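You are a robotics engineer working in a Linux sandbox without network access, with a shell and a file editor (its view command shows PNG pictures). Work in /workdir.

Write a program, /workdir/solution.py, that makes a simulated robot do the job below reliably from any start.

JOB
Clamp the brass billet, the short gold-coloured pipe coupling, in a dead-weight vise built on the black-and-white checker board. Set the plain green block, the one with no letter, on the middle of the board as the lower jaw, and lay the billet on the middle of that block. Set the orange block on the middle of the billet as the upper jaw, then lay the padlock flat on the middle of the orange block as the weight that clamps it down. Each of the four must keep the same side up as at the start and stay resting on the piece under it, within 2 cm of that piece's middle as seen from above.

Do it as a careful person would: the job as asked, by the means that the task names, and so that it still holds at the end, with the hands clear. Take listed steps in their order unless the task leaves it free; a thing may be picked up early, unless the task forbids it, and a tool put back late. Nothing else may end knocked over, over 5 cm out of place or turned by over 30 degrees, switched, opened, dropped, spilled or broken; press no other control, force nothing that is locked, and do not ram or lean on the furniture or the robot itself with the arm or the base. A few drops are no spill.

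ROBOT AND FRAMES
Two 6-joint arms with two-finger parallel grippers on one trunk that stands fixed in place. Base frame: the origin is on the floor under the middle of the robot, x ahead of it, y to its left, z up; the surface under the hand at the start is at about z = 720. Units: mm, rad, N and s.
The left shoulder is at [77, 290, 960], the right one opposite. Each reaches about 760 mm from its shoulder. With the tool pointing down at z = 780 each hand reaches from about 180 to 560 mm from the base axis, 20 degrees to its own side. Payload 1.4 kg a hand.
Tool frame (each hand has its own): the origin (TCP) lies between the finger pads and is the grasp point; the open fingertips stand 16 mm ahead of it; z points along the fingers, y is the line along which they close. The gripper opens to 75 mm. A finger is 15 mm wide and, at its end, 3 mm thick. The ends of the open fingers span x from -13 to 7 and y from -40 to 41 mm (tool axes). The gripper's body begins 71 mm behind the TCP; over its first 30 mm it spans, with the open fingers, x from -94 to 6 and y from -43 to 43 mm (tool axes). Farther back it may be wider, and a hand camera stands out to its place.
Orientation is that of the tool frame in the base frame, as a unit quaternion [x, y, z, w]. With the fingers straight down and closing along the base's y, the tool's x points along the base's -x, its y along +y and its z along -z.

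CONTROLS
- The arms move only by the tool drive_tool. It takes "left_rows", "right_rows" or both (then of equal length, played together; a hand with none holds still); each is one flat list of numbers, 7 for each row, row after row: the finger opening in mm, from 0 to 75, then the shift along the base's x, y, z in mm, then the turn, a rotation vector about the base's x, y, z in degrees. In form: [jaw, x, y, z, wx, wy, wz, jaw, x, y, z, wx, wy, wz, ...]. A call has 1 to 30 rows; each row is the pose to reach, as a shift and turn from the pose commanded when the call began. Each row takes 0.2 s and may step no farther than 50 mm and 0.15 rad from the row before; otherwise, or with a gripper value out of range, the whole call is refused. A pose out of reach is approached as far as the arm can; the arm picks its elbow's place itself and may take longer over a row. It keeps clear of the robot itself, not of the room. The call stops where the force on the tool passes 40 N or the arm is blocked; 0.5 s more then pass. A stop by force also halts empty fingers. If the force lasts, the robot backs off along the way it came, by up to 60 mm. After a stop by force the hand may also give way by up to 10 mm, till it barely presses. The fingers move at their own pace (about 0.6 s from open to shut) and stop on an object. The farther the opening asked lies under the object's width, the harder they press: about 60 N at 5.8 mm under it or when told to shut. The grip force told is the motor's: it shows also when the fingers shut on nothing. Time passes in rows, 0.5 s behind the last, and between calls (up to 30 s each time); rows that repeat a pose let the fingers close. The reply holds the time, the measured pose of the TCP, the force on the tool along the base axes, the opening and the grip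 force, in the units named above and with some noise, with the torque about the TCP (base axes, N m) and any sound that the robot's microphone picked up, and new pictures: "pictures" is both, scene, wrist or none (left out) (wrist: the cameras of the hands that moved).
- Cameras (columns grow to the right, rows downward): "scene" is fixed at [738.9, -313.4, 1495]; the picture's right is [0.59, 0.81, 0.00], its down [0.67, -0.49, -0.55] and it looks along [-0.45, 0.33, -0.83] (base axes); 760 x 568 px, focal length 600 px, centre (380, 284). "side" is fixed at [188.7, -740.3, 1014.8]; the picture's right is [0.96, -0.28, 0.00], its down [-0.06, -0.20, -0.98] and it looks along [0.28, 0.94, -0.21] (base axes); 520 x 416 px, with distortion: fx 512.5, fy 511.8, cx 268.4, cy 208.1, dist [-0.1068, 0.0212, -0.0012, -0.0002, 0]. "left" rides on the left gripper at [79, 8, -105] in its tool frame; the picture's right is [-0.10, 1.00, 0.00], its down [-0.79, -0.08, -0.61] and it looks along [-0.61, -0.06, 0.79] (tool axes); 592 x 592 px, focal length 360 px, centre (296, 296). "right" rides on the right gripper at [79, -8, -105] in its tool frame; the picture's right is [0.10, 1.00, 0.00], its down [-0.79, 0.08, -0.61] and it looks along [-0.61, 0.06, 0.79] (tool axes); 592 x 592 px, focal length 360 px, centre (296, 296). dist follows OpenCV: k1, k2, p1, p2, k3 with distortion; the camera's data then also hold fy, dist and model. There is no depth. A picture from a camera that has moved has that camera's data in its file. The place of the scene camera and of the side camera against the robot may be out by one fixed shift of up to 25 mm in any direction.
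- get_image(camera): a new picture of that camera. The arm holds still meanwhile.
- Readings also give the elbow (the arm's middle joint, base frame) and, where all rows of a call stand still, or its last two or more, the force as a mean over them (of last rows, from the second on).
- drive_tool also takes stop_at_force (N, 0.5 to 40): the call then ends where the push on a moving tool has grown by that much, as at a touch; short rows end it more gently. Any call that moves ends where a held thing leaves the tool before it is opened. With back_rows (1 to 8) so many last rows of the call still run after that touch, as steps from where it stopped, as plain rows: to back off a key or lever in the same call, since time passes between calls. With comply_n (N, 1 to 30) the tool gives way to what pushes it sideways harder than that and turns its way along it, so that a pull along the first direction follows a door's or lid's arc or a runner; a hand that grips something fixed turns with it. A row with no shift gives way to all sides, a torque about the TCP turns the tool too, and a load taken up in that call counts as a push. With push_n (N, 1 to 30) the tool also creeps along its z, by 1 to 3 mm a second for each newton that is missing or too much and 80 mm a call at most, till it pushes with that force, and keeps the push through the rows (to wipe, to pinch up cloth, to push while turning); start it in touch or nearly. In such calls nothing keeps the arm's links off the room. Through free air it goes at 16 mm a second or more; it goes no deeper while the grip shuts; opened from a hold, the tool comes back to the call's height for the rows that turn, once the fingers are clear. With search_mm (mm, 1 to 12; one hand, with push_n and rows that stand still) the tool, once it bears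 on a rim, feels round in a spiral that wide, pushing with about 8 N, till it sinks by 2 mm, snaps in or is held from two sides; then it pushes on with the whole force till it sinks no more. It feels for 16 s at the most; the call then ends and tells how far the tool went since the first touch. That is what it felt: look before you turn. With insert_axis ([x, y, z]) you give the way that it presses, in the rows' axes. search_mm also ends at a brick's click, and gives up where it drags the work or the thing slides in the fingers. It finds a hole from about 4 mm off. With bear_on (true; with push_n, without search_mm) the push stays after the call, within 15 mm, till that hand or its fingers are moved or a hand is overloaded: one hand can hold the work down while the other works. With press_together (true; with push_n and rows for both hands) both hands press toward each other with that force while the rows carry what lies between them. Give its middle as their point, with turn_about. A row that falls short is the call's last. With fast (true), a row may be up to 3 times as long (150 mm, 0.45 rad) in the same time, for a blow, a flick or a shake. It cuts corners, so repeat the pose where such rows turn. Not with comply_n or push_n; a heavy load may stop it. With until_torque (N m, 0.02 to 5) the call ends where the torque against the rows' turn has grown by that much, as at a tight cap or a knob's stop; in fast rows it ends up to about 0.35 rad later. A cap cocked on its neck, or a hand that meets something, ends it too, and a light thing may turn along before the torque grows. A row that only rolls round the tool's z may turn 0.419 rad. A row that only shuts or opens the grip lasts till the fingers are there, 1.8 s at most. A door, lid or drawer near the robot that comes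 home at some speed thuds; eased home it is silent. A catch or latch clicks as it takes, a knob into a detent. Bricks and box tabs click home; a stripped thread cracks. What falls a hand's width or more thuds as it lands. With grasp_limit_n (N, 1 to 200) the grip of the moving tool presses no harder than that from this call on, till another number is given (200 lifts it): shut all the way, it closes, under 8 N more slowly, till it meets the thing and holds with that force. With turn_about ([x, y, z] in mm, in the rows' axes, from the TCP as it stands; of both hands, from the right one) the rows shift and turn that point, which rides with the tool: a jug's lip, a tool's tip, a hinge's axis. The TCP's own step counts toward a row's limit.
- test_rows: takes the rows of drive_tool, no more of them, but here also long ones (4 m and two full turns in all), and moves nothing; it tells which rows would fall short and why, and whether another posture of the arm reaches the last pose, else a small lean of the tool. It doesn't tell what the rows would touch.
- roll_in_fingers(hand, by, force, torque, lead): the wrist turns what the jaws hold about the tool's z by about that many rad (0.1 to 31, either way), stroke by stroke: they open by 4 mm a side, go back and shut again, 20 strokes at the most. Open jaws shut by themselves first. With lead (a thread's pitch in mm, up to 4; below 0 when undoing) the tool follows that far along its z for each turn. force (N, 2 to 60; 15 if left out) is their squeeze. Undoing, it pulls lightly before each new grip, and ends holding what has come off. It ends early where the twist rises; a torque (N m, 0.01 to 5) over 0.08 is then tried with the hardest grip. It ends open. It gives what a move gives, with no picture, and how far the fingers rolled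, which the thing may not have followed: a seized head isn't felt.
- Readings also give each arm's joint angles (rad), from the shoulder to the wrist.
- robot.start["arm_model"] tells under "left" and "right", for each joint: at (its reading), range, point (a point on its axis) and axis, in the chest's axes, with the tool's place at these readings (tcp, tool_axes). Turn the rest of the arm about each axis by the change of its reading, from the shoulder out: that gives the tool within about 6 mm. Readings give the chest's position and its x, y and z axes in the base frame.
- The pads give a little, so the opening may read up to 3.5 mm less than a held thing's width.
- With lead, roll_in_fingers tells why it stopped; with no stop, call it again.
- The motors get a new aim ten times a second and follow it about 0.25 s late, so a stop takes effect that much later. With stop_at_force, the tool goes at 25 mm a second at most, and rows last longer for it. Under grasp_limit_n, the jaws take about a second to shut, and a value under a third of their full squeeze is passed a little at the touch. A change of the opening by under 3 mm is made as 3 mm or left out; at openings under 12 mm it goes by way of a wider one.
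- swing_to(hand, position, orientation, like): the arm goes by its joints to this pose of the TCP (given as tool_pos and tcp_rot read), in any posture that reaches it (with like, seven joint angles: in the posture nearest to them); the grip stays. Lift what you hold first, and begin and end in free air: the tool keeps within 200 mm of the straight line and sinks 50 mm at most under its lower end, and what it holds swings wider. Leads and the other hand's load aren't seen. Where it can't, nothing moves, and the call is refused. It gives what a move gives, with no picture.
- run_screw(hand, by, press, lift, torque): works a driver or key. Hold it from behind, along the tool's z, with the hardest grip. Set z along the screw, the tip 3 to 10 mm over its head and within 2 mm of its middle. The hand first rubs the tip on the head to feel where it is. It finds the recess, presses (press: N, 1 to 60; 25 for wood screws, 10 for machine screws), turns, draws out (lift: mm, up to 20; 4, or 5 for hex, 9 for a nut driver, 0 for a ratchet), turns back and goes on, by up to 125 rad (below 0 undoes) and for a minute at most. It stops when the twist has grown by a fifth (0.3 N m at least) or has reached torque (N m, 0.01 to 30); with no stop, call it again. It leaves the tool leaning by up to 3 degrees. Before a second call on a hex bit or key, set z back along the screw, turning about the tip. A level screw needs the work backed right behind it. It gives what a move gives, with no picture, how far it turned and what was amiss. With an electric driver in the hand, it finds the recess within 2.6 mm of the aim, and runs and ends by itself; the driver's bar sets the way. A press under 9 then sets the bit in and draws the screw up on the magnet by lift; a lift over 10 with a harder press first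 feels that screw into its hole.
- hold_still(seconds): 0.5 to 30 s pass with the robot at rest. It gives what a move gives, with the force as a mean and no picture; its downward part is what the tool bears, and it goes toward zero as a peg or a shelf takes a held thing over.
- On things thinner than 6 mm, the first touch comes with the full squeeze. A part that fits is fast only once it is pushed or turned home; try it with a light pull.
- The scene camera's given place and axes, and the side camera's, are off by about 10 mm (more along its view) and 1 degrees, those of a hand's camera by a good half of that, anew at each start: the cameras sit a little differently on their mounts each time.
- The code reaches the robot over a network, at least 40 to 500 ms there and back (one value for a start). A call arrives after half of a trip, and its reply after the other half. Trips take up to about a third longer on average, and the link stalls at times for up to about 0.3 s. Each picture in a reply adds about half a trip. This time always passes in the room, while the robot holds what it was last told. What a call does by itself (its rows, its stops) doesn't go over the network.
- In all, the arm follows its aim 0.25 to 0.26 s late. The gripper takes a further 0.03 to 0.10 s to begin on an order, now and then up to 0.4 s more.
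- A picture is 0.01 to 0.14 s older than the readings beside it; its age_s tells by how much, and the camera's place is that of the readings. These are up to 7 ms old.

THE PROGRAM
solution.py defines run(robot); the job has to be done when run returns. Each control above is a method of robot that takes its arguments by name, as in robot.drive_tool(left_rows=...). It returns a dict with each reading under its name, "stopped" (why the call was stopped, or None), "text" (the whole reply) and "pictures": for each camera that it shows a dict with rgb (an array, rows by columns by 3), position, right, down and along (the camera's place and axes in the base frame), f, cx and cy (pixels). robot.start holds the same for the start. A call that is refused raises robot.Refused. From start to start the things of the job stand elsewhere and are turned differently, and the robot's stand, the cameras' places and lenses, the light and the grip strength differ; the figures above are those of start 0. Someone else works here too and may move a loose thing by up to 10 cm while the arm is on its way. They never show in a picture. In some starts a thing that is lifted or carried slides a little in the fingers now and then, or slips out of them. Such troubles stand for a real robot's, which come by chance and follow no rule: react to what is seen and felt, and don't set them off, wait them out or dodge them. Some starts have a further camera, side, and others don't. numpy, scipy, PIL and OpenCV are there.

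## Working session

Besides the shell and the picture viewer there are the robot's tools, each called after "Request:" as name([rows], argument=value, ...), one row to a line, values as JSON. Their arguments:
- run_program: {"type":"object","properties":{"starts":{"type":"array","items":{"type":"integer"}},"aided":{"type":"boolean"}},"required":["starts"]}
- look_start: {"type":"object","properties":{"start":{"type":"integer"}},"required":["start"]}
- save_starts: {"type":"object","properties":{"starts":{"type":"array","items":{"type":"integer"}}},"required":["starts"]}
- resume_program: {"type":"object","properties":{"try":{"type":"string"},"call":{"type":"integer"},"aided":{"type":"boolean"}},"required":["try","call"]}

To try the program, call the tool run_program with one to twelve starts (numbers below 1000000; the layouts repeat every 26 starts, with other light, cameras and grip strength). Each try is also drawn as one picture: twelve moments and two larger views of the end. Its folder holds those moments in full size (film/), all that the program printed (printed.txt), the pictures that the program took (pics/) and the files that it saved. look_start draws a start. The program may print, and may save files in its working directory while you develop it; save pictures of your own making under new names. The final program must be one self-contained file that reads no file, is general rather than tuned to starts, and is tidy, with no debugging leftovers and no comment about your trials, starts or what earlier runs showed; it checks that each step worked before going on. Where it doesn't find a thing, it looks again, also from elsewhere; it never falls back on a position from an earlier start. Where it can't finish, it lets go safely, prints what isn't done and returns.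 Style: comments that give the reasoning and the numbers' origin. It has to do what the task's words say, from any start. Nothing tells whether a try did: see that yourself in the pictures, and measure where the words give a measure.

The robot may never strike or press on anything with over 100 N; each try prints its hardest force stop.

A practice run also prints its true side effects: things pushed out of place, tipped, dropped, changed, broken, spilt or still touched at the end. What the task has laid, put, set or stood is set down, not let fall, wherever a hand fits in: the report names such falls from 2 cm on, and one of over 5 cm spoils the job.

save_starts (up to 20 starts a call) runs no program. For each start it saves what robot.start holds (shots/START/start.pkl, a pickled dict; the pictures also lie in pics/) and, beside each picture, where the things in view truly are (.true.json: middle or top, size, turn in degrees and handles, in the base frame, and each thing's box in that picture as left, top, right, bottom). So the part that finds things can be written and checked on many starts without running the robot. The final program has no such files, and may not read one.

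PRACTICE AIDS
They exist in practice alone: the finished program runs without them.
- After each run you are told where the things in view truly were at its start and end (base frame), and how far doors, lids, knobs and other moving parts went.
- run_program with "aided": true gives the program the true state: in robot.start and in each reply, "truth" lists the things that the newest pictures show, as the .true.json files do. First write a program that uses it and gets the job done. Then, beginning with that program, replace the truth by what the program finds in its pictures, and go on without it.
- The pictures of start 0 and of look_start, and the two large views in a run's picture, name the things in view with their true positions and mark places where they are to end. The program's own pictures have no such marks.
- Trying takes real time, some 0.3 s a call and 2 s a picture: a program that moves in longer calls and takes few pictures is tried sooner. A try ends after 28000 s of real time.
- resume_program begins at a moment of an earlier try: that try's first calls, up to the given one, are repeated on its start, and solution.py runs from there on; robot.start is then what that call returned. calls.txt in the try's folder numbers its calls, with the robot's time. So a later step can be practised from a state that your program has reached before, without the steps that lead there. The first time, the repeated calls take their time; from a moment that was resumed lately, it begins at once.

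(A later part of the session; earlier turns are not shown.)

View /workdir/viz/a.png

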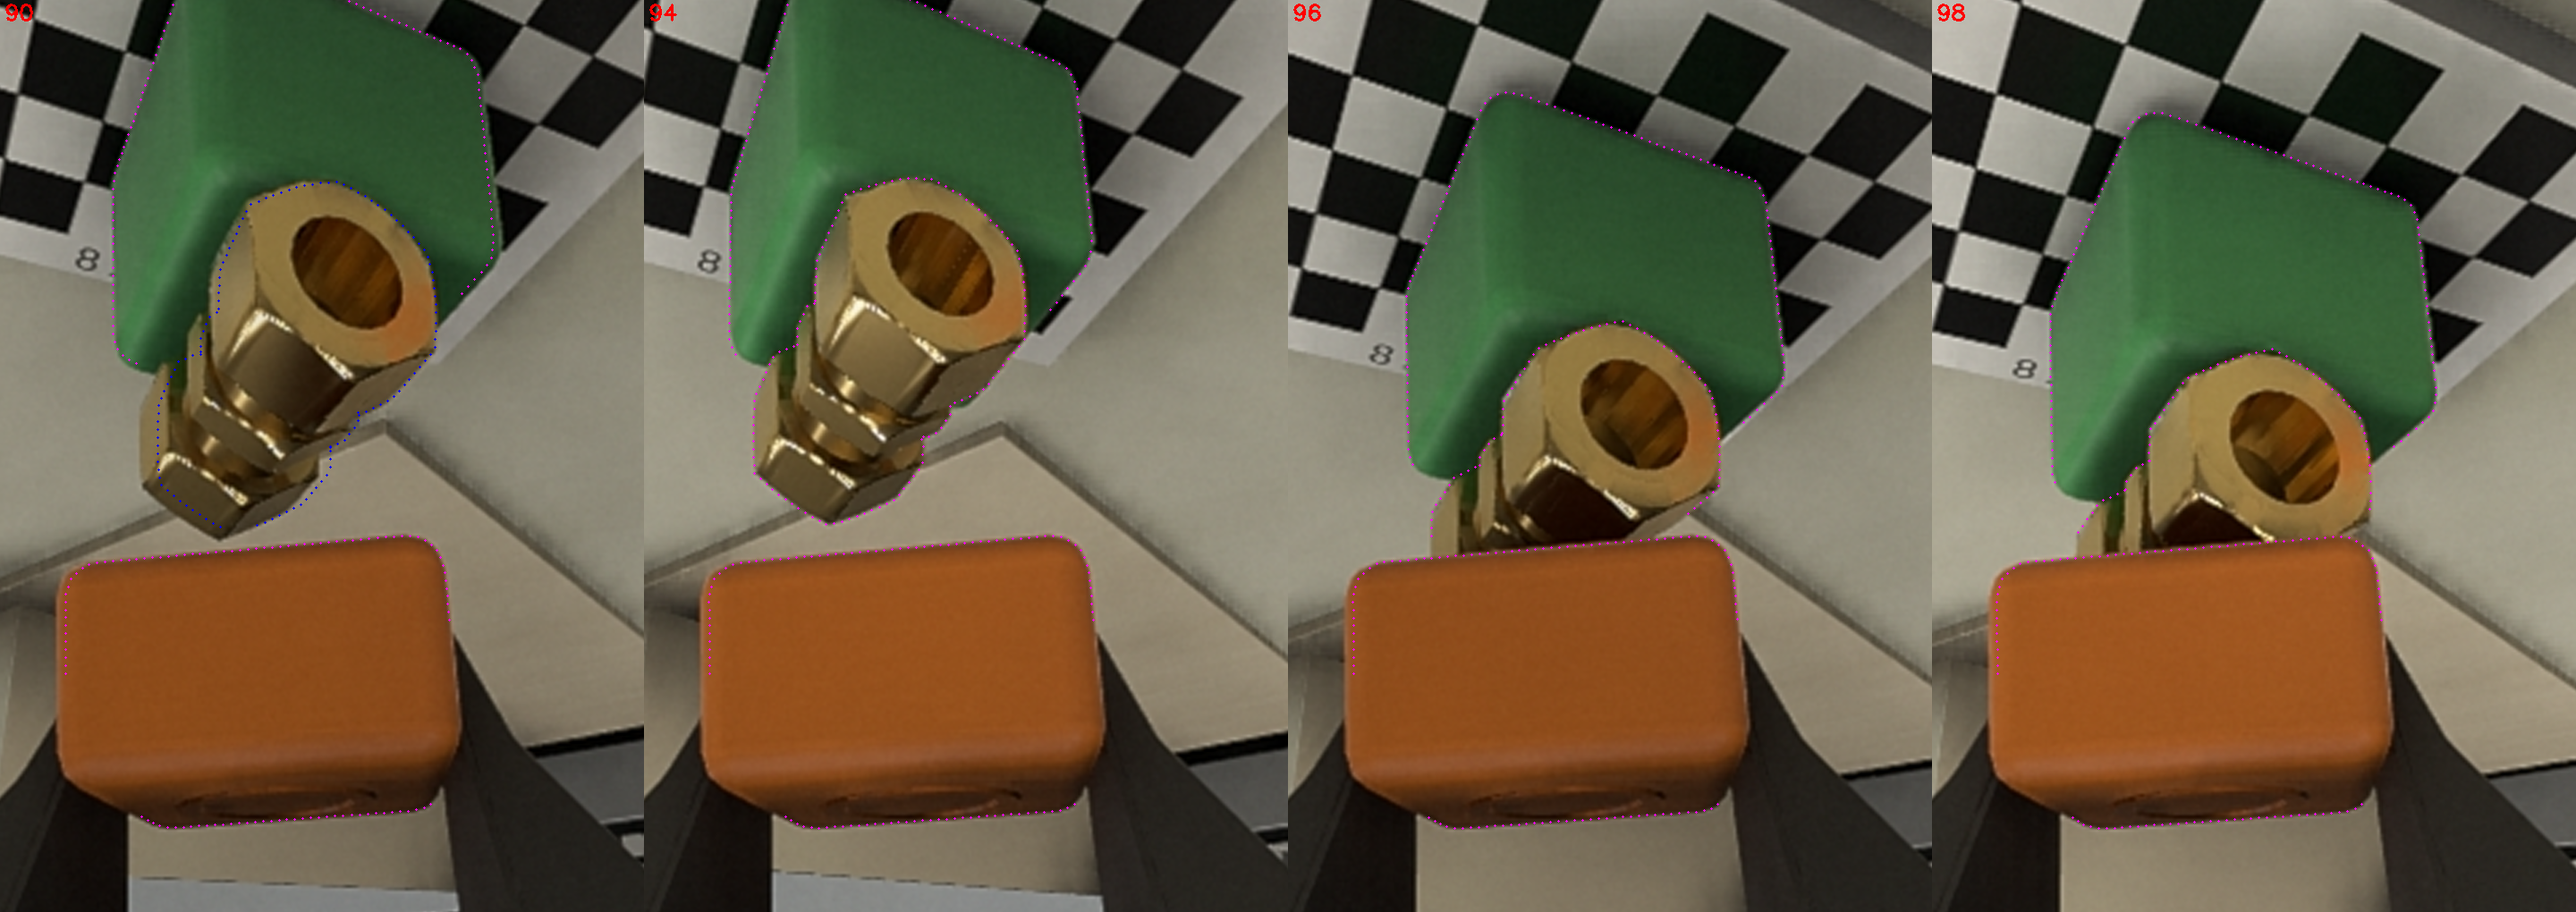

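```bash
cd /workdir && ls && cat build.sh && wc -l src/*.py && cat src/p8_job.py
```

```text
__pycache__
a1.py
a2.py
a3.py
a4.py
a5.py
a6.py
a7.py
a8.py
build.sh
cal1.pkl
cal4.pkl
cal6.pkl
corners.pkl
devlib.py
e1.py
e10.py
e2.py
e3.py
e4.py
e5.py
e6.py
e7.py
e8.py
e9.py
ed.py
episodes.pkl
exp1_body.py
exp2_body.py
exp3_body.py
exp4_body.py
f1.py
f2.py
f3.py
f4.py
g1.py
g10.py
g11.py
g12.py
g2.py
g3.py
g4.py
g5.pkl
g5.py
g6.py
g7.py
g8.py
g9.py
h1.py
h2.py
h3.py
h4.py
h5.py
h6.py
h7.py
h8.py
joints.py
k1.py
k2.py
k3.py
k4.py
kin.py
lib.py
pics
r1.py
rel.py
replay.py
runs
seg.sh
shapes_dev.py
sheet.py
shots
show.py
slips.py
solution.py
src
src_v1
src_v2
start0
t1.py
t10.py
t11.py
t12.py
t2.py
t3.py
t4.py
t5.py
t6.py
t7.py
t8.py
t9.py
tru.py
truth_all.txt
v1.py
v2.py
v3.py
views.pkl
viz
#!/bin/sh
cd /workdir
if [ "$1" = final ]; then cat src/p*.py > solution.py; else cat src/p*.py src/rec.py src/dev.py $1 > solution.py; fi
python3 -m py_compile solution.py
   56 src/dev.py
   73 src/p1_geom.py
   71 src/p2_shapes.py
  175 src/p3_view.py
  203 src/p4_arm.py
  106 src/p5_board.py
  240 src/p6_table.py
  117 src/p7_plan.py
  370 src/p8_job.py
   22 src/rec.py
 1433 total
# ---------------------------------------------------------------- the job

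class Job:
    def __init__(self, robot):
        self.robot = robot
        self.arms = [Arm(robot, "right"), Arm(robot, "left")]
        self.table = Table()
        self.arm = None        # the arm at work; the other one waits aside
        self.held = None       # the piece in its fingers,
        self.in_hand = None    # that piece's pose in the tool frame,
        self.as_taken = None   # the same before any sliding,
        self.put_tries = 0     # and how often it has been offered to the stack
        self.calibrated = self.surveyed = False
        self.sought = set()

    # ---- moving and looking

    def go(self, arm, goal):
        if arm is not self.arm:
            self.park()
            self.arm = arm
        points = hand_skin(arm.opening)
        if self.held:
            points = np.r_[points, apply(self.in_hand, skin(self.held.box))]
        arm.follow(plan_way(arm, goal, points, self.table.obstacles([self.held])), pace=18 if self.held else 28)

    def park(self):
        if self.arm:
            self.go(self.arm, pose([240, 1.25 * self.arm.base[1], 960], tool_axes(0, 10 * DEG)))
            self.arm = None

    def look(self):
        """Take a picture with the working hand, and bring all that is known up to date."""
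        view = self.arm.look()
        if self.held:
            self.find_in_hand(view)
        self.table.update(view, self.held)
        return view

    def grips(self):
        """Whether the fingers press on something as wide as the held piece."""
        return abs(self.arm.opening - self.held.width) < 5 and self.arm.grip_force > 5

    def find_in_hand(self, view):
        """Between the pads, a piece can only sink, and turn about the line of closing. Mostly it does neither."""
        tool, piece = self.arm.tool, self.held
        if not self.grips():
            raise Trouble(f"the fingers do not hold the {piece.name}")

        def attempt(sunk, turn, give, reach):
            guess = moved(tool @ self.in_hand, np.r_[-UP * sunk, tool[:3, 1] * turn * DEG])
            # The fingers hide its sides, so the picture tells little about its distance: that is kept as taken.
            spread = [0.5 if turn else 0.03, 1, give, 0.5 * DEG, (5 if turn else 0.1) * DEG, 0.5 * DEG]
            return fit(view, [piece.shape], guess, spread, view.fingers, reach, level(0, heading_of(tool))[:3, :3])

        best = attempt(0, 0, 1, 4)
        if best.edged < 0.85:
            # The billet is held by its ends, and its outline hardly changes as it turns.
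            turns = (0,) if piece is BILLET else (0, -12, 12, -24, 24)
            options = [(attempt(sunk, turn, 3, 10), turn) for sunk in range(0, 25, 3) for turn in turns]
            best = max([(best, 0)] + options, key=lambda option: option[0].edged - 0.006 * abs(option[1]))[0]
        if best.edged < 0.45:
            raise Trouble(f"the {piece.name} is not seen where the fingers should hold it")
        self.in_hand, self.table.places[piece] = inv(tool) @ best.T, best.T

    def survey_poses(self):
        """Poses above the bins' rims: first those that show the bins and the whole table, then others."""
        for x, y, z, yaw, tilt in [(440, 165, 1040, 0, 30), (340, 150, 1010, 0, 3), (300, 60, 960, -20, 5),
                                   (350, 300, 960, 0, 10), (450, 60, 960, -30, 15), (440, 250, 950, -40, 20)]:
            for arm in self.arms:
                side = np.sign(arm.base[1])
                yield arm, pose([x, side * y, z], tool_axes(side * yaw * DEG, tilt * DEG))

    def close_poses(self, point):
        """Clear poses from which a hand, if possible the working one, sees the point from near."""
        obstacles = self.table.obstacles()
        for turn, elevation in [(0, 50), (30, 40), (-30, 40), (0, 30)]:
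            for arm in sorted(self.arms, key=lambda arm: arm is not self.arm):
                T = aimed(arm, point, arm.heading(point) + turn * DEG, elevation * DEG, 240)
                if arm.posture(T) is not None and clearance(apply(T, hand_skin(75)), obstacles) > 20:
                    yield arm, T
                    break

    def locate(self, piece):
        """Get a clear look at the piece: where it was last, else all over the table."""
        table = self.table
        point = table.places[piece][:3, 3] if piece in table.places else table.lost_at.get(piece)
        for k, (arm, T) in enumerate(itertools.chain([] if point is None else self.close_poses(point), self.survey_poses())):
            self.go(arm, T)
            self.look()
            if piece in table.seen:
                return
            if k == 1:
                # Something of its colour may be there, but not as it lay: search afresh.
                table.forget(piece)
        raise Impasse(f"the {piece.name} is not to be seen lying right side up")

    # ---- getting ready

    def board_roughly(self):
        picture = self.robot.get_image(camera="scene")["pictures"]["scene"]
        board = find_board(View(picture, camera_pose(picture)))
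        for arm, T in self.survey_poses():
            if board is None:
                self.go(arm, T)
                board = find_board(arm.look())
        if board is None:
            raise Trouble("the board is not to be seen")
        return board[:3, 3]

    def calibrate(self):
        """The hands lie degrees off their readings. Six looks at the board with each show by how much."""
        for self.arm in self.arms:
            self.park()
        middle, sights = self.board_roughly(), []
        for arm in self.arms:
            pictures, own = [], []
            for T in calibration_poses(arm, middle):
                if len(own) < 6:
                    self.go(arm, T)
                    pictures.append(arm.picture())
                    seen = board_in_camera(arm.view(pictures[-1], arm.q))
                    own += [] if seen is None else [(arm, arm.q, seen)]
            if len(own) < 4:
                raise Trouble(f"the {arm.side} camera does not show the whole board often enough")
            arm.find_mount(pictures)
            sights += own
        errors, board, misfits = fit_arm_errors(self.arms, sights)
        if misfits.max() > 3:
            raise Trouble("the looks at the board disagree")
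        for arm, found in zip(self.arms, errors):
            arm.errors, arm.mount = found[:11], arm.mount @ pose(turn=found[11:])
        self.table.board, self.calibrated = board, True

    def survey(self):
        poses = list(self.survey_poses())
        for k in (1, 3, 0, 2):   # one arm's two poses, then the other's
            self.go(*poses[k])
            view = self.look()
            if k < 2:
                self.table.map_bins(view)
        self.table.spots = [T[:2, 3] for T in [self.table.board, *self.table.places.values()]]
        self.surveyed = True

    # ---- taking and setting down

    def take(self, arm, grip, opening):
        """Bring the fingers round the piece, a look and a step at a time, then grip and lift it."""
        piece = grip.piece
        planned = grip.tool_at(self.table.places[piece])
        self.go(arm, backed(planned, BACK))
        arm.set_jaw(opening)
        clear = (piece.height + 8) / np.cos(grip.tilt)   # so far back, the fingertips are 1 cm over the piece
        for _ in range(8):
            self.look()
            if piece not in self.table.seen:
                raise Trouble(f"the {piece.name} is not where it was")
            T = self.table.places[piece]
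            goal = grip.tool_at(T)
            if span(goal, planned) > 25:
                raise Trouble(f"the {piece.name} has moved")
            ahead, beside, along = apply(inv(goal), arm.tool[:3, 3])
            # The height matters most: it keeps the fingertips off what the piece is set on.
            if max(abs(ahead), abs(beside), abs(along)) < 3 and abs(arm.tool[2, 3] - goal[2, 3]) < 0.6 + 0.06 * piece.height:
                break
            lined_up = along > -clear - 8 and abs(beside) < (opening - piece.width) / 4
            arm.follow([backed(goal, 0 if lined_up or along > -10 else clear)], pace=8)
        else:
            raise Trouble(f"the fingers do not get round the {piece.name}")
        arm.set_jaw(piece.width + 6, piece.width, 0, 0)
        self.held, self.put_tries = piece, 0
        # The pads centre and square the piece. In their own plane it stays as it lay, while the hand creeps a few mm.
        in_plane = difference(inv(goal) @ arm.tool, np.eye(4)) * [1, 0, 1, 0, 1, 0]
        self.in_hand = self.as_taken = inv(goal @ moved(np.eye(4), in_plane)) @ level(T[:3, 3], yaw_of(T))
        self.table.stack = list(itertools.takewhile(lambda other: other is not piece, self.table.stack))
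        if not self.grips():
            raise Trouble(f"the fingers have missed the {piece.name}")
        arm.follow([moved(arm.tool, UP * 15)], pace=8)
        self.look()

    def put(self):
        """Lower the held piece onto the seat, a look and a step at a time, and let go when it bears."""
        arm, piece, table = self.arm, self.held, self.table
        planned = table.seat()
        cost, yaw, opening = best_put(arm, table, piece, self.in_hand, planned)
        if cost == np.inf:
            raise Trouble(f"the {piece.name} cannot be set down as it is held")

        def over(gap):
            return level(table.seat() + UP * (piece.height / 2 + gap), yaw) @ inv(self.in_hand)

        # A second try begins from higher up, which gives a wider view.
        self.go(arm, over(20 if self.put_tries == 1 else 40))
        bearers, touching = table.stack[-1:], False
        for _ in range(14):
            self.look()
            if table.due() is not piece or table.seen.isdisjoint(bearers or ["board"]):
                raise Trouble(f"what should bear the {piece.name} is not where it was")
            if np.linalg.norm(table.seat() - planned) > 25:
                raise Trouble(f"what should bear the {piece.name} has moved")
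            bearers = table.stack   # from lower down the top one is partly hidden, and the others vouch for it
            (aside, gap), lean = table.offset(piece), lean_of(table.places[piece])
            if touching and aside < 0.5 and gap < 4 and lean < 2.5 * DEG:
                return self.release(opening, table.seat()[2])
            # Let go at a slant, it would rock over the edge of the billet's flat even from within its leeway.
            touching = gap < 6 and aside < 0.33 and lean < 1.5 * DEG
            if touching:
                self.touch_down(gap)
            elif gap < 2:
                arm.follow([moved(arm.tool, UP * (6 - gap)), over(7)], pace=5)
            elif aside > 1 or lean > 6 * DEG:
                arm.follow([over(max(gap, 15))], pace=6)
            else:
                arm.follow([over(np.clip(gap / 4, 3.5, 6))], pace=5)
        raise Trouble(f"the {piece.name} does not come to rest over its place")

    def touch_down(self, gap):
        """Go straight down by the gap and a little more, which the soft arm turns into a newton or two."""
        floor = moved(self.arm.tool, -UP * gap)
        self.arm.follow([moved(floor, -UP)], pace=4)
        if self.arm.tool[2, 3] > floor[2, 3] + 1:
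            self.arm.follow([moved(floor, -2.5 * UP)], pace=4)

    def set_down(self, spots):
        """Set the held piece on the first of these spots of the table that is in reach, by touch alone."""
        arm, piece = self.arm, self.held
        # A piece that has turned too far in the fingers to be held level is left to settle by itself.
        for in_hand, spot in itertools.product((self.in_hand, self.as_taken), spots):
            cost, yaw, opening = best_put(arm, self.table, piece, in_hand, spot)
            if cost < np.inf:
                break
        else:
            raise Trouble(f"there is no room to set the {piece.name} down")
        T = level(spot + UP * piece.height / 2, yaw) @ inv(in_hand)
        self.go(arm, moved(T, UP * (TABLE + 20 - apply(T @ self.in_hand, piece.box)[:, 2].min())))
        start = arm.tool
        # The arm is soft: 5 mm behind its aim, it presses with a few newtons.
        for depth in range(6, 45, 3):
            arm.follow([moved(start, -UP * depth)], pace=4)
            if arm.tool[2, 3] - (start[2, 3] - depth) > 5:
                break
        self.release(opening, TABLE)

    def release(self, opening, height):
        """Ease the grip, open, and draw the fingers back along themselves."""
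        arm, piece = self.arm, self.held
        T = arm.tool @ self.in_hand
        self.held, self.table.places[piece] = None, level([T[0, 3], T[1, 3], height + piece.height / 2], yaw_of(T))
        arm.set_jaw(arm.opening + 4, arm.opening + 4, opening)
        arm.follow([backed(arm.tool, BACK)], pace=10)
        self.look()

    def spots_near(self, piece, point):
        return sorted(self.table.free_spots(piece), key=lambda spot: np.linalg.norm(spot[:2] - point[:2]))

    def shift(self, piece, toward, onward=None):
        """Move the piece to a free spot near this point, from which it can go on to onward. Tells whether a hand could."""
        arms, table, T = self.arms, self.table, self.table.places[piece]
        for spot in self.spots_near(piece, toward)[:12]:
            if np.linalg.norm(spot[:2] - T[:2, 3]) > 40:
                take, there = plan_move(arms, table, piece, T, spot)
                if take and (onward is None or plan_move(arms, table, piece, there, onward)[0]):
                    self.take(*take)
                    self.set_down([spot] + self.spots_near(piece, spot))
                    return True
        return False

    def fetch(self, piece):
        """Take the piece so that it can be put on the seat, or else make that possible."""
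        table, seat = self.table, self.table.seat()
        place = table.places[piece][:3, 3]
        others = [(other, T[:3, 3]) for other, T in table.places.items() if other not in table.stack + [piece]]
        for other, at in sorted(others, key=lambda item: -item[1][2]):
            on_piece = np.linalg.norm(at[:2] - place[:2]) < 40 and at[2] > place[2] + 15
            in_the_way = np.linalg.norm(at[:2] - seat[:2]) < 65 and at[2] + other.height / 2 > seat[2] - 5
            if on_piece or in_the_way:
                if not self.shift(other, at):
                    raise Impasse(f"the {other.name} is in the way, and no hand can get at it")
                return
        take, _ = plan_move(self.arms, table, piece, table.places[piece], seat)
        if take:
            return self.take(*take)
        # Hand it over to the arm nearer to the seat by way of the table, or clear its neighbours away.
        base = min((arm.base for arm in self.arms), key=lambda base: np.linalg.norm(base - seat[:2]))
        moves = [(piece, (base + 2 * seat[:2]) / 3, seat)] + [item for item in others if np.linalg.norm(item[1] - place) < 120]
        if not any(self.shift(*move) for move in moves):
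            self.locate(piece)   # from near, it may turn out to lie better than it seemed
            raise Impasse(f"no hand can get at the {piece.name}")

    # ---- deciding

    def step(self):
        """Do what the state of the table calls for next. Tells whether the vise stands complete."""
        table, piece = self.table, self.table.due()
        lost = [other for other in PIECES if other not in table.places and (other is piece or other not in self.sought)]
        if not self.calibrated:
            self.calibrate()
        elif not self.surveyed:
            self.survey()
        elif self.held and self.held is piece and self.put_tries < 3:
            self.put_tries += 1
            self.put()
        elif self.held:
            # Something is amiss with the stack: free the hand, then check it again from the board up.
            table.stack = []
            self.set_down(self.spots_near(self.held, self.arm.tool[:3, 3]))
        elif lost:
            self.sought.add(lost[0])
            self.locate(lost[0])
            self.sought.remove(lost[0])
        elif piece is None:
            self.locate(PADLOCK)   # a last look, with the hand well clear
            table.stack = list(itertools.takewhile(table.centred, table.stack))
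            return table.due() is None
        elif not (table.on_seat(piece) and table.centred(piece)):
            self.fetch(piece)
        elif piece in table.seen:
            table.stack.append(piece)
        else:
            self.locate(piece)
        return False

    def recover(self):
        """Get the working hand into free air: still holding its piece, or else open."""
        arm = self.arm
        if arm is None:
            return
        arm.picture()
        if self.held and self.grips():
            with contextlib.suppress(Trouble):
                arm.follow([moved(arm.tool, UP * 12)], pace=6)
            if self.grips():
                return
        if self.held:
            self.table.places[self.held] = arm.tool @ self.in_hand
            self.table.places[self.held][2, 3] = TABLE + self.held.height / 2
            self.table.forget(self.held)
            self.held = None
        if arm.jaw < arm.opening + 1 < 70:
            arm.set_jaw(min(max(arm.opening + 14, 60), 75))
        if arm.tool[2, 3] < 890 and arm.posture(backed(arm.tool, 50)) is not None:
            arm.follow([backed(arm.tool, 50)], pace=10)
        arm.set_jaw(75)
        if self.surveyed:
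            self.look()


def run(robot):
    job = Job(robot)
    done, reason, highest, setbacks = False, "too many steps", 0, 0
    for _ in range(120):
        try:
            done = job.step()
        except (Trouble, robot.Refused) as trouble:
            reason, setbacks = str(trouble), setbacks + getattr(trouble, "weight", 1)
            with contextlib.suppress(Trouble, robot.Refused):
                job.recover()
        if len(job.table.stack) > highest:
            highest, setbacks = len(job.table.stack), 0
        if done or setbacks >= 15:
            break
    with contextlib.suppress(Trouble, robot.Refused):
        if job.held:
            job.set_down(job.spots_near(job.held, job.arm.tool[:3, 3]))
        job.park()
    if done:
        print("The vise stands: green block, billet, orange block, padlock.")
    else:
        left = [piece.name for piece in PIECES if piece not in job.table.stack]
        print(f"Not done: {', '.join(left) or 'the last check'} ({reason}).")
```

```bash
cd /workdir && cat src/p1_geom.py src/p2_shapes.py src/p3_view.py src/p4_arm.py
```

```text
import contextlib
import itertools

import cv2
import numpy as np
from scipy.optimize import least_squares
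from scipy.spatial import ConvexHull
from scipy.spatial.transform import Rotation

DEG = np.pi / 180
UP = np.array([0.0, 0.0, 1.0])
TABLE = 720.0


# ---------------------------------------------------------------- poses (4 x 4 matrices, mm)

def pose(xyz=(0, 0, 0), turn=(0, 0, 0)):
    """Pose from a position and a rotation vector or matrix."""
    T = np.eye(4)
    turn = np.asarray(turn, float)
    T[:3, :3] = turn if turn.ndim == 2 else cv2.Rodrigues(turn)[0]
    T[:3, 3] = xyz
    return T


def inv(T):
    return pose(-T[:3, :3].T @ T[:3, 3], T[:3, :3].T)


def apply(T, points):
    return np.asarray(points, float) @ T[:3, :3].T + T[:3, 3]


def rotvec(R):
    return Rotation.from_matrix(R).as_rotvec()


def nearest_rotation(M):
    u, _, vt = np.linalg.svd(M)
    return u @ vt


def difference(A, B):
    """Shift and turn, in base axes, that take pose B to pose A."""
    return np.r_[A[:3, 3] - B[:3, 3], rotvec(A[:3, :3] @ B[:3, :3].T)]


def moved(T, step):
    """T shifted by step[:3] and turned about its own origin by step[3:], in base axes."""
    step = np.r_[step, 0, 0, 0][:6].astype(float)
    return pose(T[:3, 3] + step[:3], cv2.Rodrigues(step[3:])[0] @ T[:3, :3])


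def level(xyz, yaw):
    return pose(xyz, (0, 0, yaw))


def yaw_of(T):
    return np.arctan2(T[1, 0] - T[0, 1], T[0, 0] + T[1, 1])


def lean_of(T):
    return np.arccos(np.clip(T[2, 2], -1, 1))


def wrap(angle, period=2 * np.pi):
    return (angle + period / 2) % period - period / 2


def tool_axes(yaw, tilt):
    """Fingers down, then tipped forward by tilt, forward being the heading yaw; they close level."""
    return cv2.Rodrigues(UP * yaw)[0] @ cv2.Rodrigues(np.array([0, -tilt, 0.0]))[0] @ np.diag([-1.0, 1, -1])


# ---------------------------------------------------------------- shapes (unions of convex parts)

def rounded_box(size, corner, edge):
    """Box about the origin, its upright edges rounded by corner and the others by edge."""
    x, y, z = np.array(size) / 2
    points = []
    for a, b in itertools.product(np.linspace(0, np.pi / 2, 5), np.linspace(0, np.pi / 2, 4)):
        r = corner - edge + edge * np.cos(b)
        points.append([x - corner + r * np.cos(a), y - corner + r * np.sin(a), z - edge + edge * np.sin(b)])
    return np.concatenate([np.array(points) * s for s in itertools.product((-1, 1), repeat=3)])


def box_corners(low, high):
    return np.array(list(itertools.product(*zip(low, high))), float)


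def finger_parts(opening):
    """Tip and root of both fingers in the tool frame, measured in the hand cameras' pictures."""
    knee = [[6.5, 7.7, -11.5], [6.5, 0, -11.5], [-4.5, 0, 16]]
    tip = np.array(knee + [[6.5, 0, 16], [6.5, 2.7, 16], [-3, 2.7, 16]])
    root = np.array(knee + [[6.5, 25.9, -55], [6.5, 0, -55], [-64, 0, -55]])
    return [(part + [0, opening / 2, 0]) * [1, side, 1] for side in (1, -1) for part in (tip, root)]


# What the hand camera sees of the fingers' bases and the gripper's body.
PALM = box_corners((-94, -70, -100), (8, 70, -50))

def hex_nut(y0, y1, flats, chamfer):
    """Hexagon along y with a corner up, its corners turned off at both ends."""
    a = np.arange(24) * np.pi / 12
    r = flats / 2 / np.cos(a % (np.pi / 3) - np.pi / 6)
    cut = chamfer * (r - r.min()) / np.ptp(r)
    rings = [(y0 + 0 * a, r.min()), (y0 + cut, r), (y1 - cut, r), (y1 + 0 * a, r.min())]
    return np.concatenate([np.c_[k * np.sin(a), y, k * np.cos(a)] for y, k in rings])


def tube(y0, y1, radius):
    a = np.arange(24) * np.pi / 12
    return np.concatenate([np.c_[radius * np.sin(a), y + 0 * a, radius * np.cos(a)] for y in (y0, y1)])


class Piece:
    """One of the four. Its origin is its balance point, at half height; the fingers close along its y.

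    parts is what shows in its material's colour, low and high bound all of it, and that
    outline repeats when it is turned by period.
    """

    def __init__(self, name, material, parts, low, high, period):
        self.name, self.material, self.parts, self.period = name, material, parts, period
        self.box = box_corners(low, high)
        self.width, self.height = high[1] - low[1], high[2] - low[2]
        self.shape = (material, parts)

    def at(self, T):
        return [apply(T, part) for part in self.parts]


# Sizes as measured in the hand cameras' pictures, with the board's squares for scale.
GREEN = Piece("green block", "green", [rounded_box((50, 50, 40), 5, 4.5)], (-25, -25, -20), (25, 25, 20), np.pi / 2)
BILLET = Piece("billet", "brass", [hex_nut(10.6, 26, 26.8, 1.2), hex_nut(-26, -10.6, 26.8, 1.2),
                                   hex_nut(-3.4, 3.4, 24.1, 0.7), tube(-10.6, 10.6, 10.6)],
               (-15.5, -26, -13.5), (15.5, 26, 13.5), np.pi)
ORANGE = Piece("orange block", "orange", [rounded_box((50, 50, 30), 5, 4.5)], (-25, -25, -15), (25, 25, 15), np.pi / 2)
# The steel shackle sticks out along x, and draws the balance point 3 mm out of the brass body's middle.
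PADLOCK = Piece("padlock", "brass", [rounded_box((36, 40, 15.3), 4.4, 2) - [3, 0, 0]], (-21, -20, -7.6), (41, 20, 7.6), np.pi)
SHACKLE = np.array([[28 + 10 * np.cos(a), 10 * np.sin(a), 0] for a in np.linspace(-2, 2, 15)])
PIECES = [GREEN, BILLET, ORANGE, PADLOCK]



# ---------------------------------------------------------------- pictures

class View:
    """A picture with its camera's pose, and how much each pixel looks like each material."""

    def __init__(self, picture, camera, fingers=()):
        self.camera, self.to_camera = camera, inv(camera)
        self.f = picture["f"]
        self.centre = np.array([picture["cx"], picture["cy"]]) - 0.5
        self.rgb = picture["rgb"].astype(np.float32)
        self.grey = self.rgb.mean(axis=2)
        self.fingers = list(fingers)
        # Logarithms of colour ratios don't depend on brightness, and the pale table gives
        # the camera's colour cast. As (red/green, green/blue), green paint then lies near
        # (-0.55, 0.37), orange paint near (0.48, 0.6), brass near (0.15, 0.35), the bins near (-0.04, -0.11).
        self.log = log = np.log(cv2.GaussianBlur(self.rgb, (0, 0), 0.7) + 10)
        rg, gb = log[..., 0] - log[..., 1], log[..., 1] - log[..., 2]
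        pale = (self.grey >= np.percentile(self.grey, 60)) & (np.hypot(rg, gb) < 0.3)
        rg, gb = rg - np.median(rg[pale]), gb - np.median(gb[pale])
        self.white = float(np.median(self.grey[pale]))
        self.masks = {
            "green": ramp(-rg, 0.05, 0.45),
            "orange": ramp(rg, 0.2, 0.42),
            "brass": ramp(gb, 0.05, 0.3) * ramp(rg, -0.15, -0.02) * ramp(-rg, -0.42, -0.28),
            "bin": ramp(-rg - gb, 0.06, 0.18) * (gb < 0) * (self.grey > 0.3 * self.white),
            "dark": ramp(-self.grey / self.white, -0.75, -0.35),
        }

    def project(self, points):
        p = apply(self.to_camera, points)
        return self.f * p[..., :2] / np.maximum(p[..., 2:], 1.0) + self.centre

    def on_plane(self, pixels, z):
        """Where the rays of these pixels meet the level plane at height z (NaN if they don't)."""
        xy = (np.asarray(pixels, float) - self.centre) / self.f
        ray = np.concatenate([xy, np.ones_like(xy[..., :1])], axis=-1) @ self.camera[:3, :3].T
        drop = np.where(ray[..., 2:] < -0.03, ray[..., 2:], np.nan)
        return self.camera[:3, 3] + ray * (z - self.camera[2, 3]) / drop

    def within(self, pixels, margin=0):
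        size = np.array(self.grey.shape[::-1])
        return np.all((pixels >= margin) & (pixels <= size - 1 - margin), axis=-1)

    def cover(self, parts, grow=0):
        """Mask of the pixels that these convex parts (in the base frame) take up."""
        mask = np.zeros(self.grey.shape, np.uint8)
        for part in parts:
            if apply(self.to_camera, part)[:, 2].min() > 5:
                hull = cv2.convexHull(np.round(self.project(part) * 8).astype(np.int32))
                cv2.fillConvexPoly(mask, hull, 1, shift=3)
        return cv2.dilate(mask, np.ones((2 * grow + 1,) * 2, np.uint8)) if grow else mask


def ramp(x, low, high):
    return np.clip((x - low) / (high - low), 0, 1).astype(np.float32)


def sample(image, pixels):
    xy = np.atleast_3d(pixels).astype(np.float32) if pixels.ndim == 3 else pixels[None].astype(np.float32)
    values = cv2.remap(image, xy, None, cv2.INTER_LINEAR, borderMode=cv2.BORDER_REPLICATE)
    return values if pixels.ndim == 3 else values[0]


def outline(view, parts, hidden):
    """Points on the silhouette of a union of convex parts, every 3 px.

    Gives them in space and in the picture, their outward normals, and the share of the
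    silhouette that is neither hidden nor out of the picture.
    """
    rims, hulls = [], []
    for part in parts:
        flat = view.project(part)
        ring = cv2.convexHull(flat.astype(np.float32), returnPoints=False)[:, 0]
        if cv2.contourArea(flat[ring].astype(np.float32), oriented=True) < 0:
            ring = ring[::-1]
        side = np.roll(flat[ring], -1, axis=0) - flat[ring]
        length = np.linalg.norm(side, axis=1) + 1e-9
        normal = np.c_[side[:, 1], -side[:, 0]] / length[:, None]
        run = np.r_[0, np.cumsum(length)]
        at = np.arange(1.5, run[-1], max(3.0, run[-1] / 400))
        k = np.searchsorted(run, at) - 1
        share = ((at - run[k]) / length[k])[:, None]
        rims.append((part[ring[k]] * (1 - share) + part[np.roll(ring, -1)[k]] * share, normal[k]))
        hulls.append((normal, np.sum(normal * flat[ring], axis=1)))
    points, normals = (np.concatenate(x) for x in zip(*rims))
    pixels = view.project(points)
    outer = np.ones(len(points), bool)
    for normal, offset in hulls:
        outer &= ((pixels + 2.5 * normals) @ normal.T - offset).max(axis=1) > 0
    seen = outer & view.within(pixels, 4) & (apply(view.to_camera, points)[:, 2] > 20)
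    if seen.any():
        seen &= sample(hidden, pixels) == 0
    return points[seen], pixels[seen], normals[seen], seen.sum() / max(outer.sum(), 1)


def find_edges(view, material, pixels, normals, reach):
    """Along each normal, the distance in px to the edge, how clear it is, and how clearly the material ends there.

    From afar the material's mask picks the edge. From near any change of colour counts too, since
    brass mirrors its neighbours and paint goes grey in the hand's shadow. The steepest change,
    which the mask's thresholds don't bias, then places the edge to a fraction of a pixel.
    """
    along = np.arange(-2 * reach - 10, 2 * reach + 11) * 0.5
    line = pixels[:, None] + along[None, :, None] * normals[:, None]
    kernel = np.r_[np.ones(7), 0, -np.ones(7)][None].astype(np.float32) / 7
    step = score = cv2.filter2D(sample(view.masks[material], line), -1, kernel)
    if reach <= 6:
        change = np.linalg.norm(cv2.filter2D(sample(view.log, line), -1, kernel[:, 4:-4] * 7 / 3), axis=2)
        score = step + 0.6 * change / (change + 0.3)
    rows = np.arange(len(pixels))
    best = np.where(np.abs(along) <= reach, score - 0.25 * np.abs(along) / max(reach, 6), -9).argmax(axis=1)
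    colour = sample(view.rgb, line)
    slope = np.zeros_like(step)
    slope[:, 1:-1] = np.sum((colour[:, 2:] - colour[:, :-2]) ** 2, axis=2)
    near = np.abs(along - along[best][:, None]) <= 1.5
    peak = np.where(near, slope, -1).argmax(axis=1)
    weight = np.where(np.abs(along - along[peak][:, None]) <= 1.0, slope, 0) + 1e-9
    return weight @ along / weight.sum(axis=1), ramp(score[rows, best], 0.1, 0.4), ramp(step[rows, best], 0.1, 0.4)


class Fit:
    """A fitted pose, with the shares of the outline that are in view, on an edge, and on the material's edge."""

    def __init__(self, T, seen=0.0, edged=0.0, match=0.0):
        self.T, self.seen, self.edged, self.match = T, seen, edged, match

    def found(self, edged):
        """Whether enough of the outline is in view and lies on edges, over half as much on the material's."""
        return self.seen >= 0.4 and self.edged >= edged and self.match >= 0.55 * edged


def fit(view, shapes, guess, spread, hiders=(), reach=16, axes=np.eye(3)):
    """Move a rigid set of (material, convex parts) from the guess till its outline meets the picture's.

    spread holds the guess's standard deviations: shift in mm and turn in rad, along the given axes.
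    Later shapes may hide earlier ones, and hiders (convex parts in the base frame) hide all.
    """
    T, result = guess, Fit(guess)
    both = np.kron(np.eye(2), axes)
    prior = both @ np.diag(1 / np.square(spread)) @ both.T
    fixed = view.cover(hiders, 3)
    for radius in [r for r in (40, 40, 26, 26, 16, 16, 10, 10, 6, 6, 4, 3, 3, 3) if r <= reach]:
        hidden, found, seen = fixed, [], []
        for k, (material, parts) in reversed(list(enumerate(shapes))):
            parts = [apply(T, part) for part in parts]
            points, pixels, normals, share = outline(view, parts, hidden)
            seen.append(share)
            if len(points):
                found.append((points, normals) + find_edges(view, material, pixels, normals, radius))
            if k:
                hidden = hidden | view.cover(parts, 3)
        if sum(len(f[0]) for f in found) < 10:
            return Fit(guess)
        points, normals, miss, clear, ends = (np.concatenate(x) for x in zip(*found))
        p = apply(view.to_camera, points)
        pull = np.c_[normals, -np.sum(normals * p[:, :2], axis=1) / p[:, 2]] * view.f / p[:, 2:]
        pull = pull @ view.camera[:3, :3].T
        J = np.c_[pull, np.cross(points - T[:3, 3], pull)]
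        step, drift = np.zeros(6), difference(guess, T)
        for scale in (radius / 2, radius / 3, radius / 4):
            weight = clear / (1 + ((miss - J @ step) / scale) ** 2) ** 2 / max(1.0, scale) ** 2
            step = np.linalg.solve(J.T @ (J * weight[:, None]) + prior, J.T @ (weight * miss) + prior @ drift)
        T = moved(T, step)
        # The picture is sharp to 1.5 px, and the shapes are true to 0.8 mm.
        met = np.abs(miss - J @ step) < np.maximum(1.5, 0.8 * view.f / p[:, 2])
        result = Fit(T, max(seen), np.mean(met & (clear > 0.5)), np.mean(met & (ends > 0.5)))
    return result


def refit(view, shapes, guess, spread, hiders, reach):
    """Fit from a guess that may be exact. Then a short reach is surer, as it can't jump to a face's inner edge."""
    near, far = (fit(view, shapes, guess, spread, hiders, r) for r in (3, reach))
    return near if near.edged > max(0.7, far.edged - 0.03) else far


# ---------------------------------------------------------------- one arm

class Trouble(Exception):
    """A step did not work; the caller looks again and tries anew."""
    weight = 1


class Impasse(Trouble):
    """Every way has been tried in vain, which is worth repeating only twice."""
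    weight = 5


class Arm:
    """Kinematics and motion of one arm. All poses are true ones, not those that the motors read."""

    JOINTS = [0, 1, 3, 4, 5, 6]   # the third of the seven listed joints is fixed
    # The two joints that gravity doesn't hold to one side have play: the link trails the motor by this much.
    PLAY = np.array([0.19, 0, 0, 0, 0, 0.09]) * DEG
    # Friction stops each motor this far short of its command (commanded less read angles).
    LAG = np.array([0.2, 0.68, 0.45, 0.32, 0.32, 0.3]) * DEG
    # A joint turns back only for a move of this size, which is about a millimetre at the tool.
    LEAST = np.array([0.15, 0.2, 0.25, 0.4, 0.4, 0.4]) * DEG

    def __init__(self, robot, side):
        self.robot, self.side = robot, side
        model, chest = robot.start["arm_model"][side], np.array(robot.start["chest position"])
        self.zero = np.array(model["at"])[self.JOINTS]
        self.limits = np.array(model["range"])[self.JOINTS].T
        self.points = np.array(model["point"])[self.JOINTS] + chest
        self.axes = np.array(model["axis"])[self.JOINTS]
        self.axes /= np.linalg.norm(self.axes, axis=1)[:, None]
        self.tool_at_zero = pose(model["tcp"] + chest, nearest_rotation(np.array(model["tool_axes"]).T))
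        self.base = self.points[0, :2]
        # Six joint offsets, the sag of the three joints that bear the arm, and the lean of its stand.
        self.errors = np.zeros(11)
        self.lead = np.zeros(6)   # the way each joint last turned, from -1 to 1
        self.bias = np.zeros(6)   # what a load takes from the command, learnt move by move
        self.jaw = 75.0
        self.read(robot.start)
        self.command = self.reading
        self.mount = inv(self.reading) @ camera_pose(robot.start["pictures"][side])

    def chain(self, q):
        """The tool's pose, and a point on each joint's axis and its direction."""
        R, t, points, axes = np.eye(3), np.zeros(3), [], []
        for point, axis, angle in zip(self.points, self.axes, q - self.zero):
            points.append(R @ point + t)
            axes.append(R @ axis)
            R = R @ cv2.Rodrigues(axis * angle)[0]
            t = points[-1] - R @ point
        return pose(t, R) @ self.tool_at_zero, np.array(points), np.array(axes)

    def solve(self, T, q):
        """Joint angles for the tool pose T, by damped Newton steps from q; None if out of reach."""
        for _ in range(30):
            now, points, axes = self.chain(q)
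            turn = cv2.Rodrigues(T[:3, :3] @ now[:3, :3].T)[0][:, 0]
            miss = np.r_[T[:3, 3] - now[:3, 3], 200 * turn]
            if miss @ miss < 1e-3:
                return q
            J = np.vstack([np.cross(axes, now[:3, 3] - points).T, 200 * axes.T])
            step = np.linalg.solve(J.T @ J + 20 * np.eye(6), J.T @ miss)
            q = np.clip(q + step * min(1.0, 0.5 / np.abs(step).max()), *self.limits)
        return None

    def heading(self, point):
        return np.arctan2(point[1] - self.base[1], point[0] - self.base[0])

    def posture(self, T):
        """Joint angles for T, or None where they would lie at a joint's end or the elbow is near straight."""
        if np.linalg.norm(apply(T, [-43, 0, -166]) - self.points[1]) > 620:
            return None
        turn = self.heading(apply(T, [-43, 0, -166])) * self.axes[0, 2]
        q = self.solve(inv(self.stand(self.errors)) @ T, np.array([turn, 0.7, 1.4, 0.7, np.pi / 2, 0.0]))
        if q is None:
            return None
        read = q - self.error(q, self.errors)
        roomy = np.all((read > self.limits[0] + 0.05) & (read < self.limits[1] - 0.05))
        # The elbow is straight at 0.24 rad; near that, friction's dead band grows large at the tool.
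        return q if roomy and min(q[2], read[2]) > 0.5 else None

    def error(self, q, errors):
        """True minus read joint angles. The sag goes with the tool's lever about the joint."""
        T, points, axes = self.chain(q)
        lever = np.sum(np.cross(UP, T[:3, 3] - points[1:4]) * axes[1:4], axis=1) / 500
        return errors[:6] + np.r_[0, errors[6:9] * lever, 0, 0]

    def stand(self, errors):
        return pose(self.points[0], (errors[9], errors[10], 0)) @ pose(-self.points[0])

    def true_pose(self, q, errors):
        return self.stand(errors) @ self.chain(q + self.error(q, errors))[0]

    def read(self, reply):
        self.reading = pose(reply[self.side + "_tool_pos"], Rotation.from_quat(reply[self.side + "_tcp_rot"]).as_matrix())
        q = np.array(reply[self.side + "_joint angles"])[self.JOINTS]
        finer = self.solve(self.reading, q)
        self.q = (q if finer is None else finer) - self.PLAY * self.lead
        self.opening = reply[self.side + "_opening"]
        self.grip_force = reply[self.side + "_finger_force"]

    @property
    def tool(self):
        return self.true_pose(self.q, self.errors)

    def drive(self, commands, jaws):
        """Send poses in the motors' terms, 30 rows to a call. Tells whether all were run through."""
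        for k in range(0, len(commands), 30):
            rows = []
            for T, jaw in zip(commands[k:k + 30], jaws[k:k + 30]):
                step = difference(T, self.command)
                rows += [float(x) for x in (jaw, *step[:3], *step[3:] / DEG)]
            reply = self.robot.drive_tool(**{self.side + "_rows": rows}, pictures="none")
            self.read(reply)
            self.command, self.jaw = T, jaw
            if reply["stopped"] or "out of reach" in reply["text"]:
                self.command, self.lead = self.reading, np.zeros(6)
                return False
        return True

    def follow(self, path, pace=28.0):
        """Move through these poses at up to pace mm a row, each joint led by its lag. Ends about 1.5 mm off."""
        q = self.q + self.error(self.q, self.errors)
        commands = []
        for T in timed([self.tool] + list(path), pace):
            ahead = self.solve(inv(self.stand(self.errors)) @ T, q)
            if ahead is None:
                raise Trouble("a pose is out of reach")
            self.lead = np.clip(self.lead + 2 * (ahead - q) / self.LEAST, -1, 1)
            q = ahead
            wanted = q - self.error(q, self.errors)
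            commands.append(self.chain(wanted + self.bias + (self.LAG + self.PLAY) * self.lead)[0])
        commands = within_row_limits([self.command] + commands) + commands[-1:]
        if not self.drive(commands, [self.jaw] * len(commands)):
            raise Trouble(f"the {self.side} arm was stopped")
        # Most of a miss is chance, so only a quarter is made up for in the next move.
        self.bias += 0.25 * np.clip(wanted - self.q, -DEG, DEG)

    def set_jaw(self, *openings):
        """Go through these openings, a row each, and wait for the fingers."""
        jaws = list(openings) + [openings[-1]] * 2
        if not self.drive([self.command] * len(jaws), jaws):
            raise Trouble(f"the {self.side} gripper was stopped")

    def picture(self):
        """A picture after a still row, so that the arm is at rest and the readings fit it."""
        reply = self.robot.drive_tool(**{self.side + "_rows": [float(self.jaw)] + [0.0] * 6}, pictures="wrist")
        self.read(reply)
        return reply["pictures"][self.side]

    def look(self):
        return self.view(self.picture(), self.q)

    def view(self, picture, q):
        T = self.true_pose(q, self.errors)
        return View(picture, T @ self.mount, [apply(T, part) for part in finger_parts(self.opening) + [PALM]])

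    def find_mount(self, pictures):
        """Correct the camera's place on the hand (some 5 mm off) by the open fingers' outline."""
        fits = [fit(View(picture, self.mount), [("dark", finger_parts(75.0))], np.eye(4),
                    [5, 5, 5] + [0.5 * DEG] * 3, [PALM + [4, 0, 8]], reach=40) for picture in pictures]
        steps = [difference(f.T, np.eye(4)) for f in fits if f.match > 0.7]
        if not steps:
            raise Trouble(f"the {self.side} camera does not show its fingers clearly")
        self.mount = inv(moved(np.eye(4), np.median(steps, axis=0))) @ self.mount


def camera_pose(picture):
    return pose(picture["position"], nearest_rotation(np.array([picture[k] for k in ("right", "down", "along")]).T))


def between(A, B, share):
    return moved(A, difference(B, A) * share)


def span(A, B):
    """Length of a move in mm; a radian counts as 300 mm, which is the ratio of a row's limits."""
    step = difference(B, A)
    return max(np.linalg.norm(step[:3]), 300 * np.linalg.norm(step[3:]))


def timed(path, pace):
    """One pose a row along the path, starting and ending slowly so that the soft arm doesn't swing."""
    run = np.r_[0, np.cumsum([span(A, B) + 1e-6 for A, B in zip(path, path[1:])])]
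    for count in itertools.count(1):
        k = np.arange(count)
        speeds = np.minimum(pace, np.minimum(5 * 2.0 ** np.minimum(k, 5), 1.5 * 2.0 ** np.minimum(k[::-1], 5)))
        if speeds.sum() >= run[-1]:
            break
    places = np.interp(np.cumsum(speeds) / speeds.sum() * run[-1], run, np.arange(len(path)))
    legs = np.minimum(places.astype(int), len(path) - 2)
    return [between(path[leg], path[leg + 1], place - leg) for leg, place in zip(legs, places)]


def within_row_limits(poses):
    """The poses after the first, with more put in where a step would be too long for a row."""
    rows = []
    for A, B in zip(poses, poses[1:]):
        count = int(span(A, B) // 42) + 1
        rows += [between(A, B, (k + 1) / count) for k in range(count)]
    return rows
```

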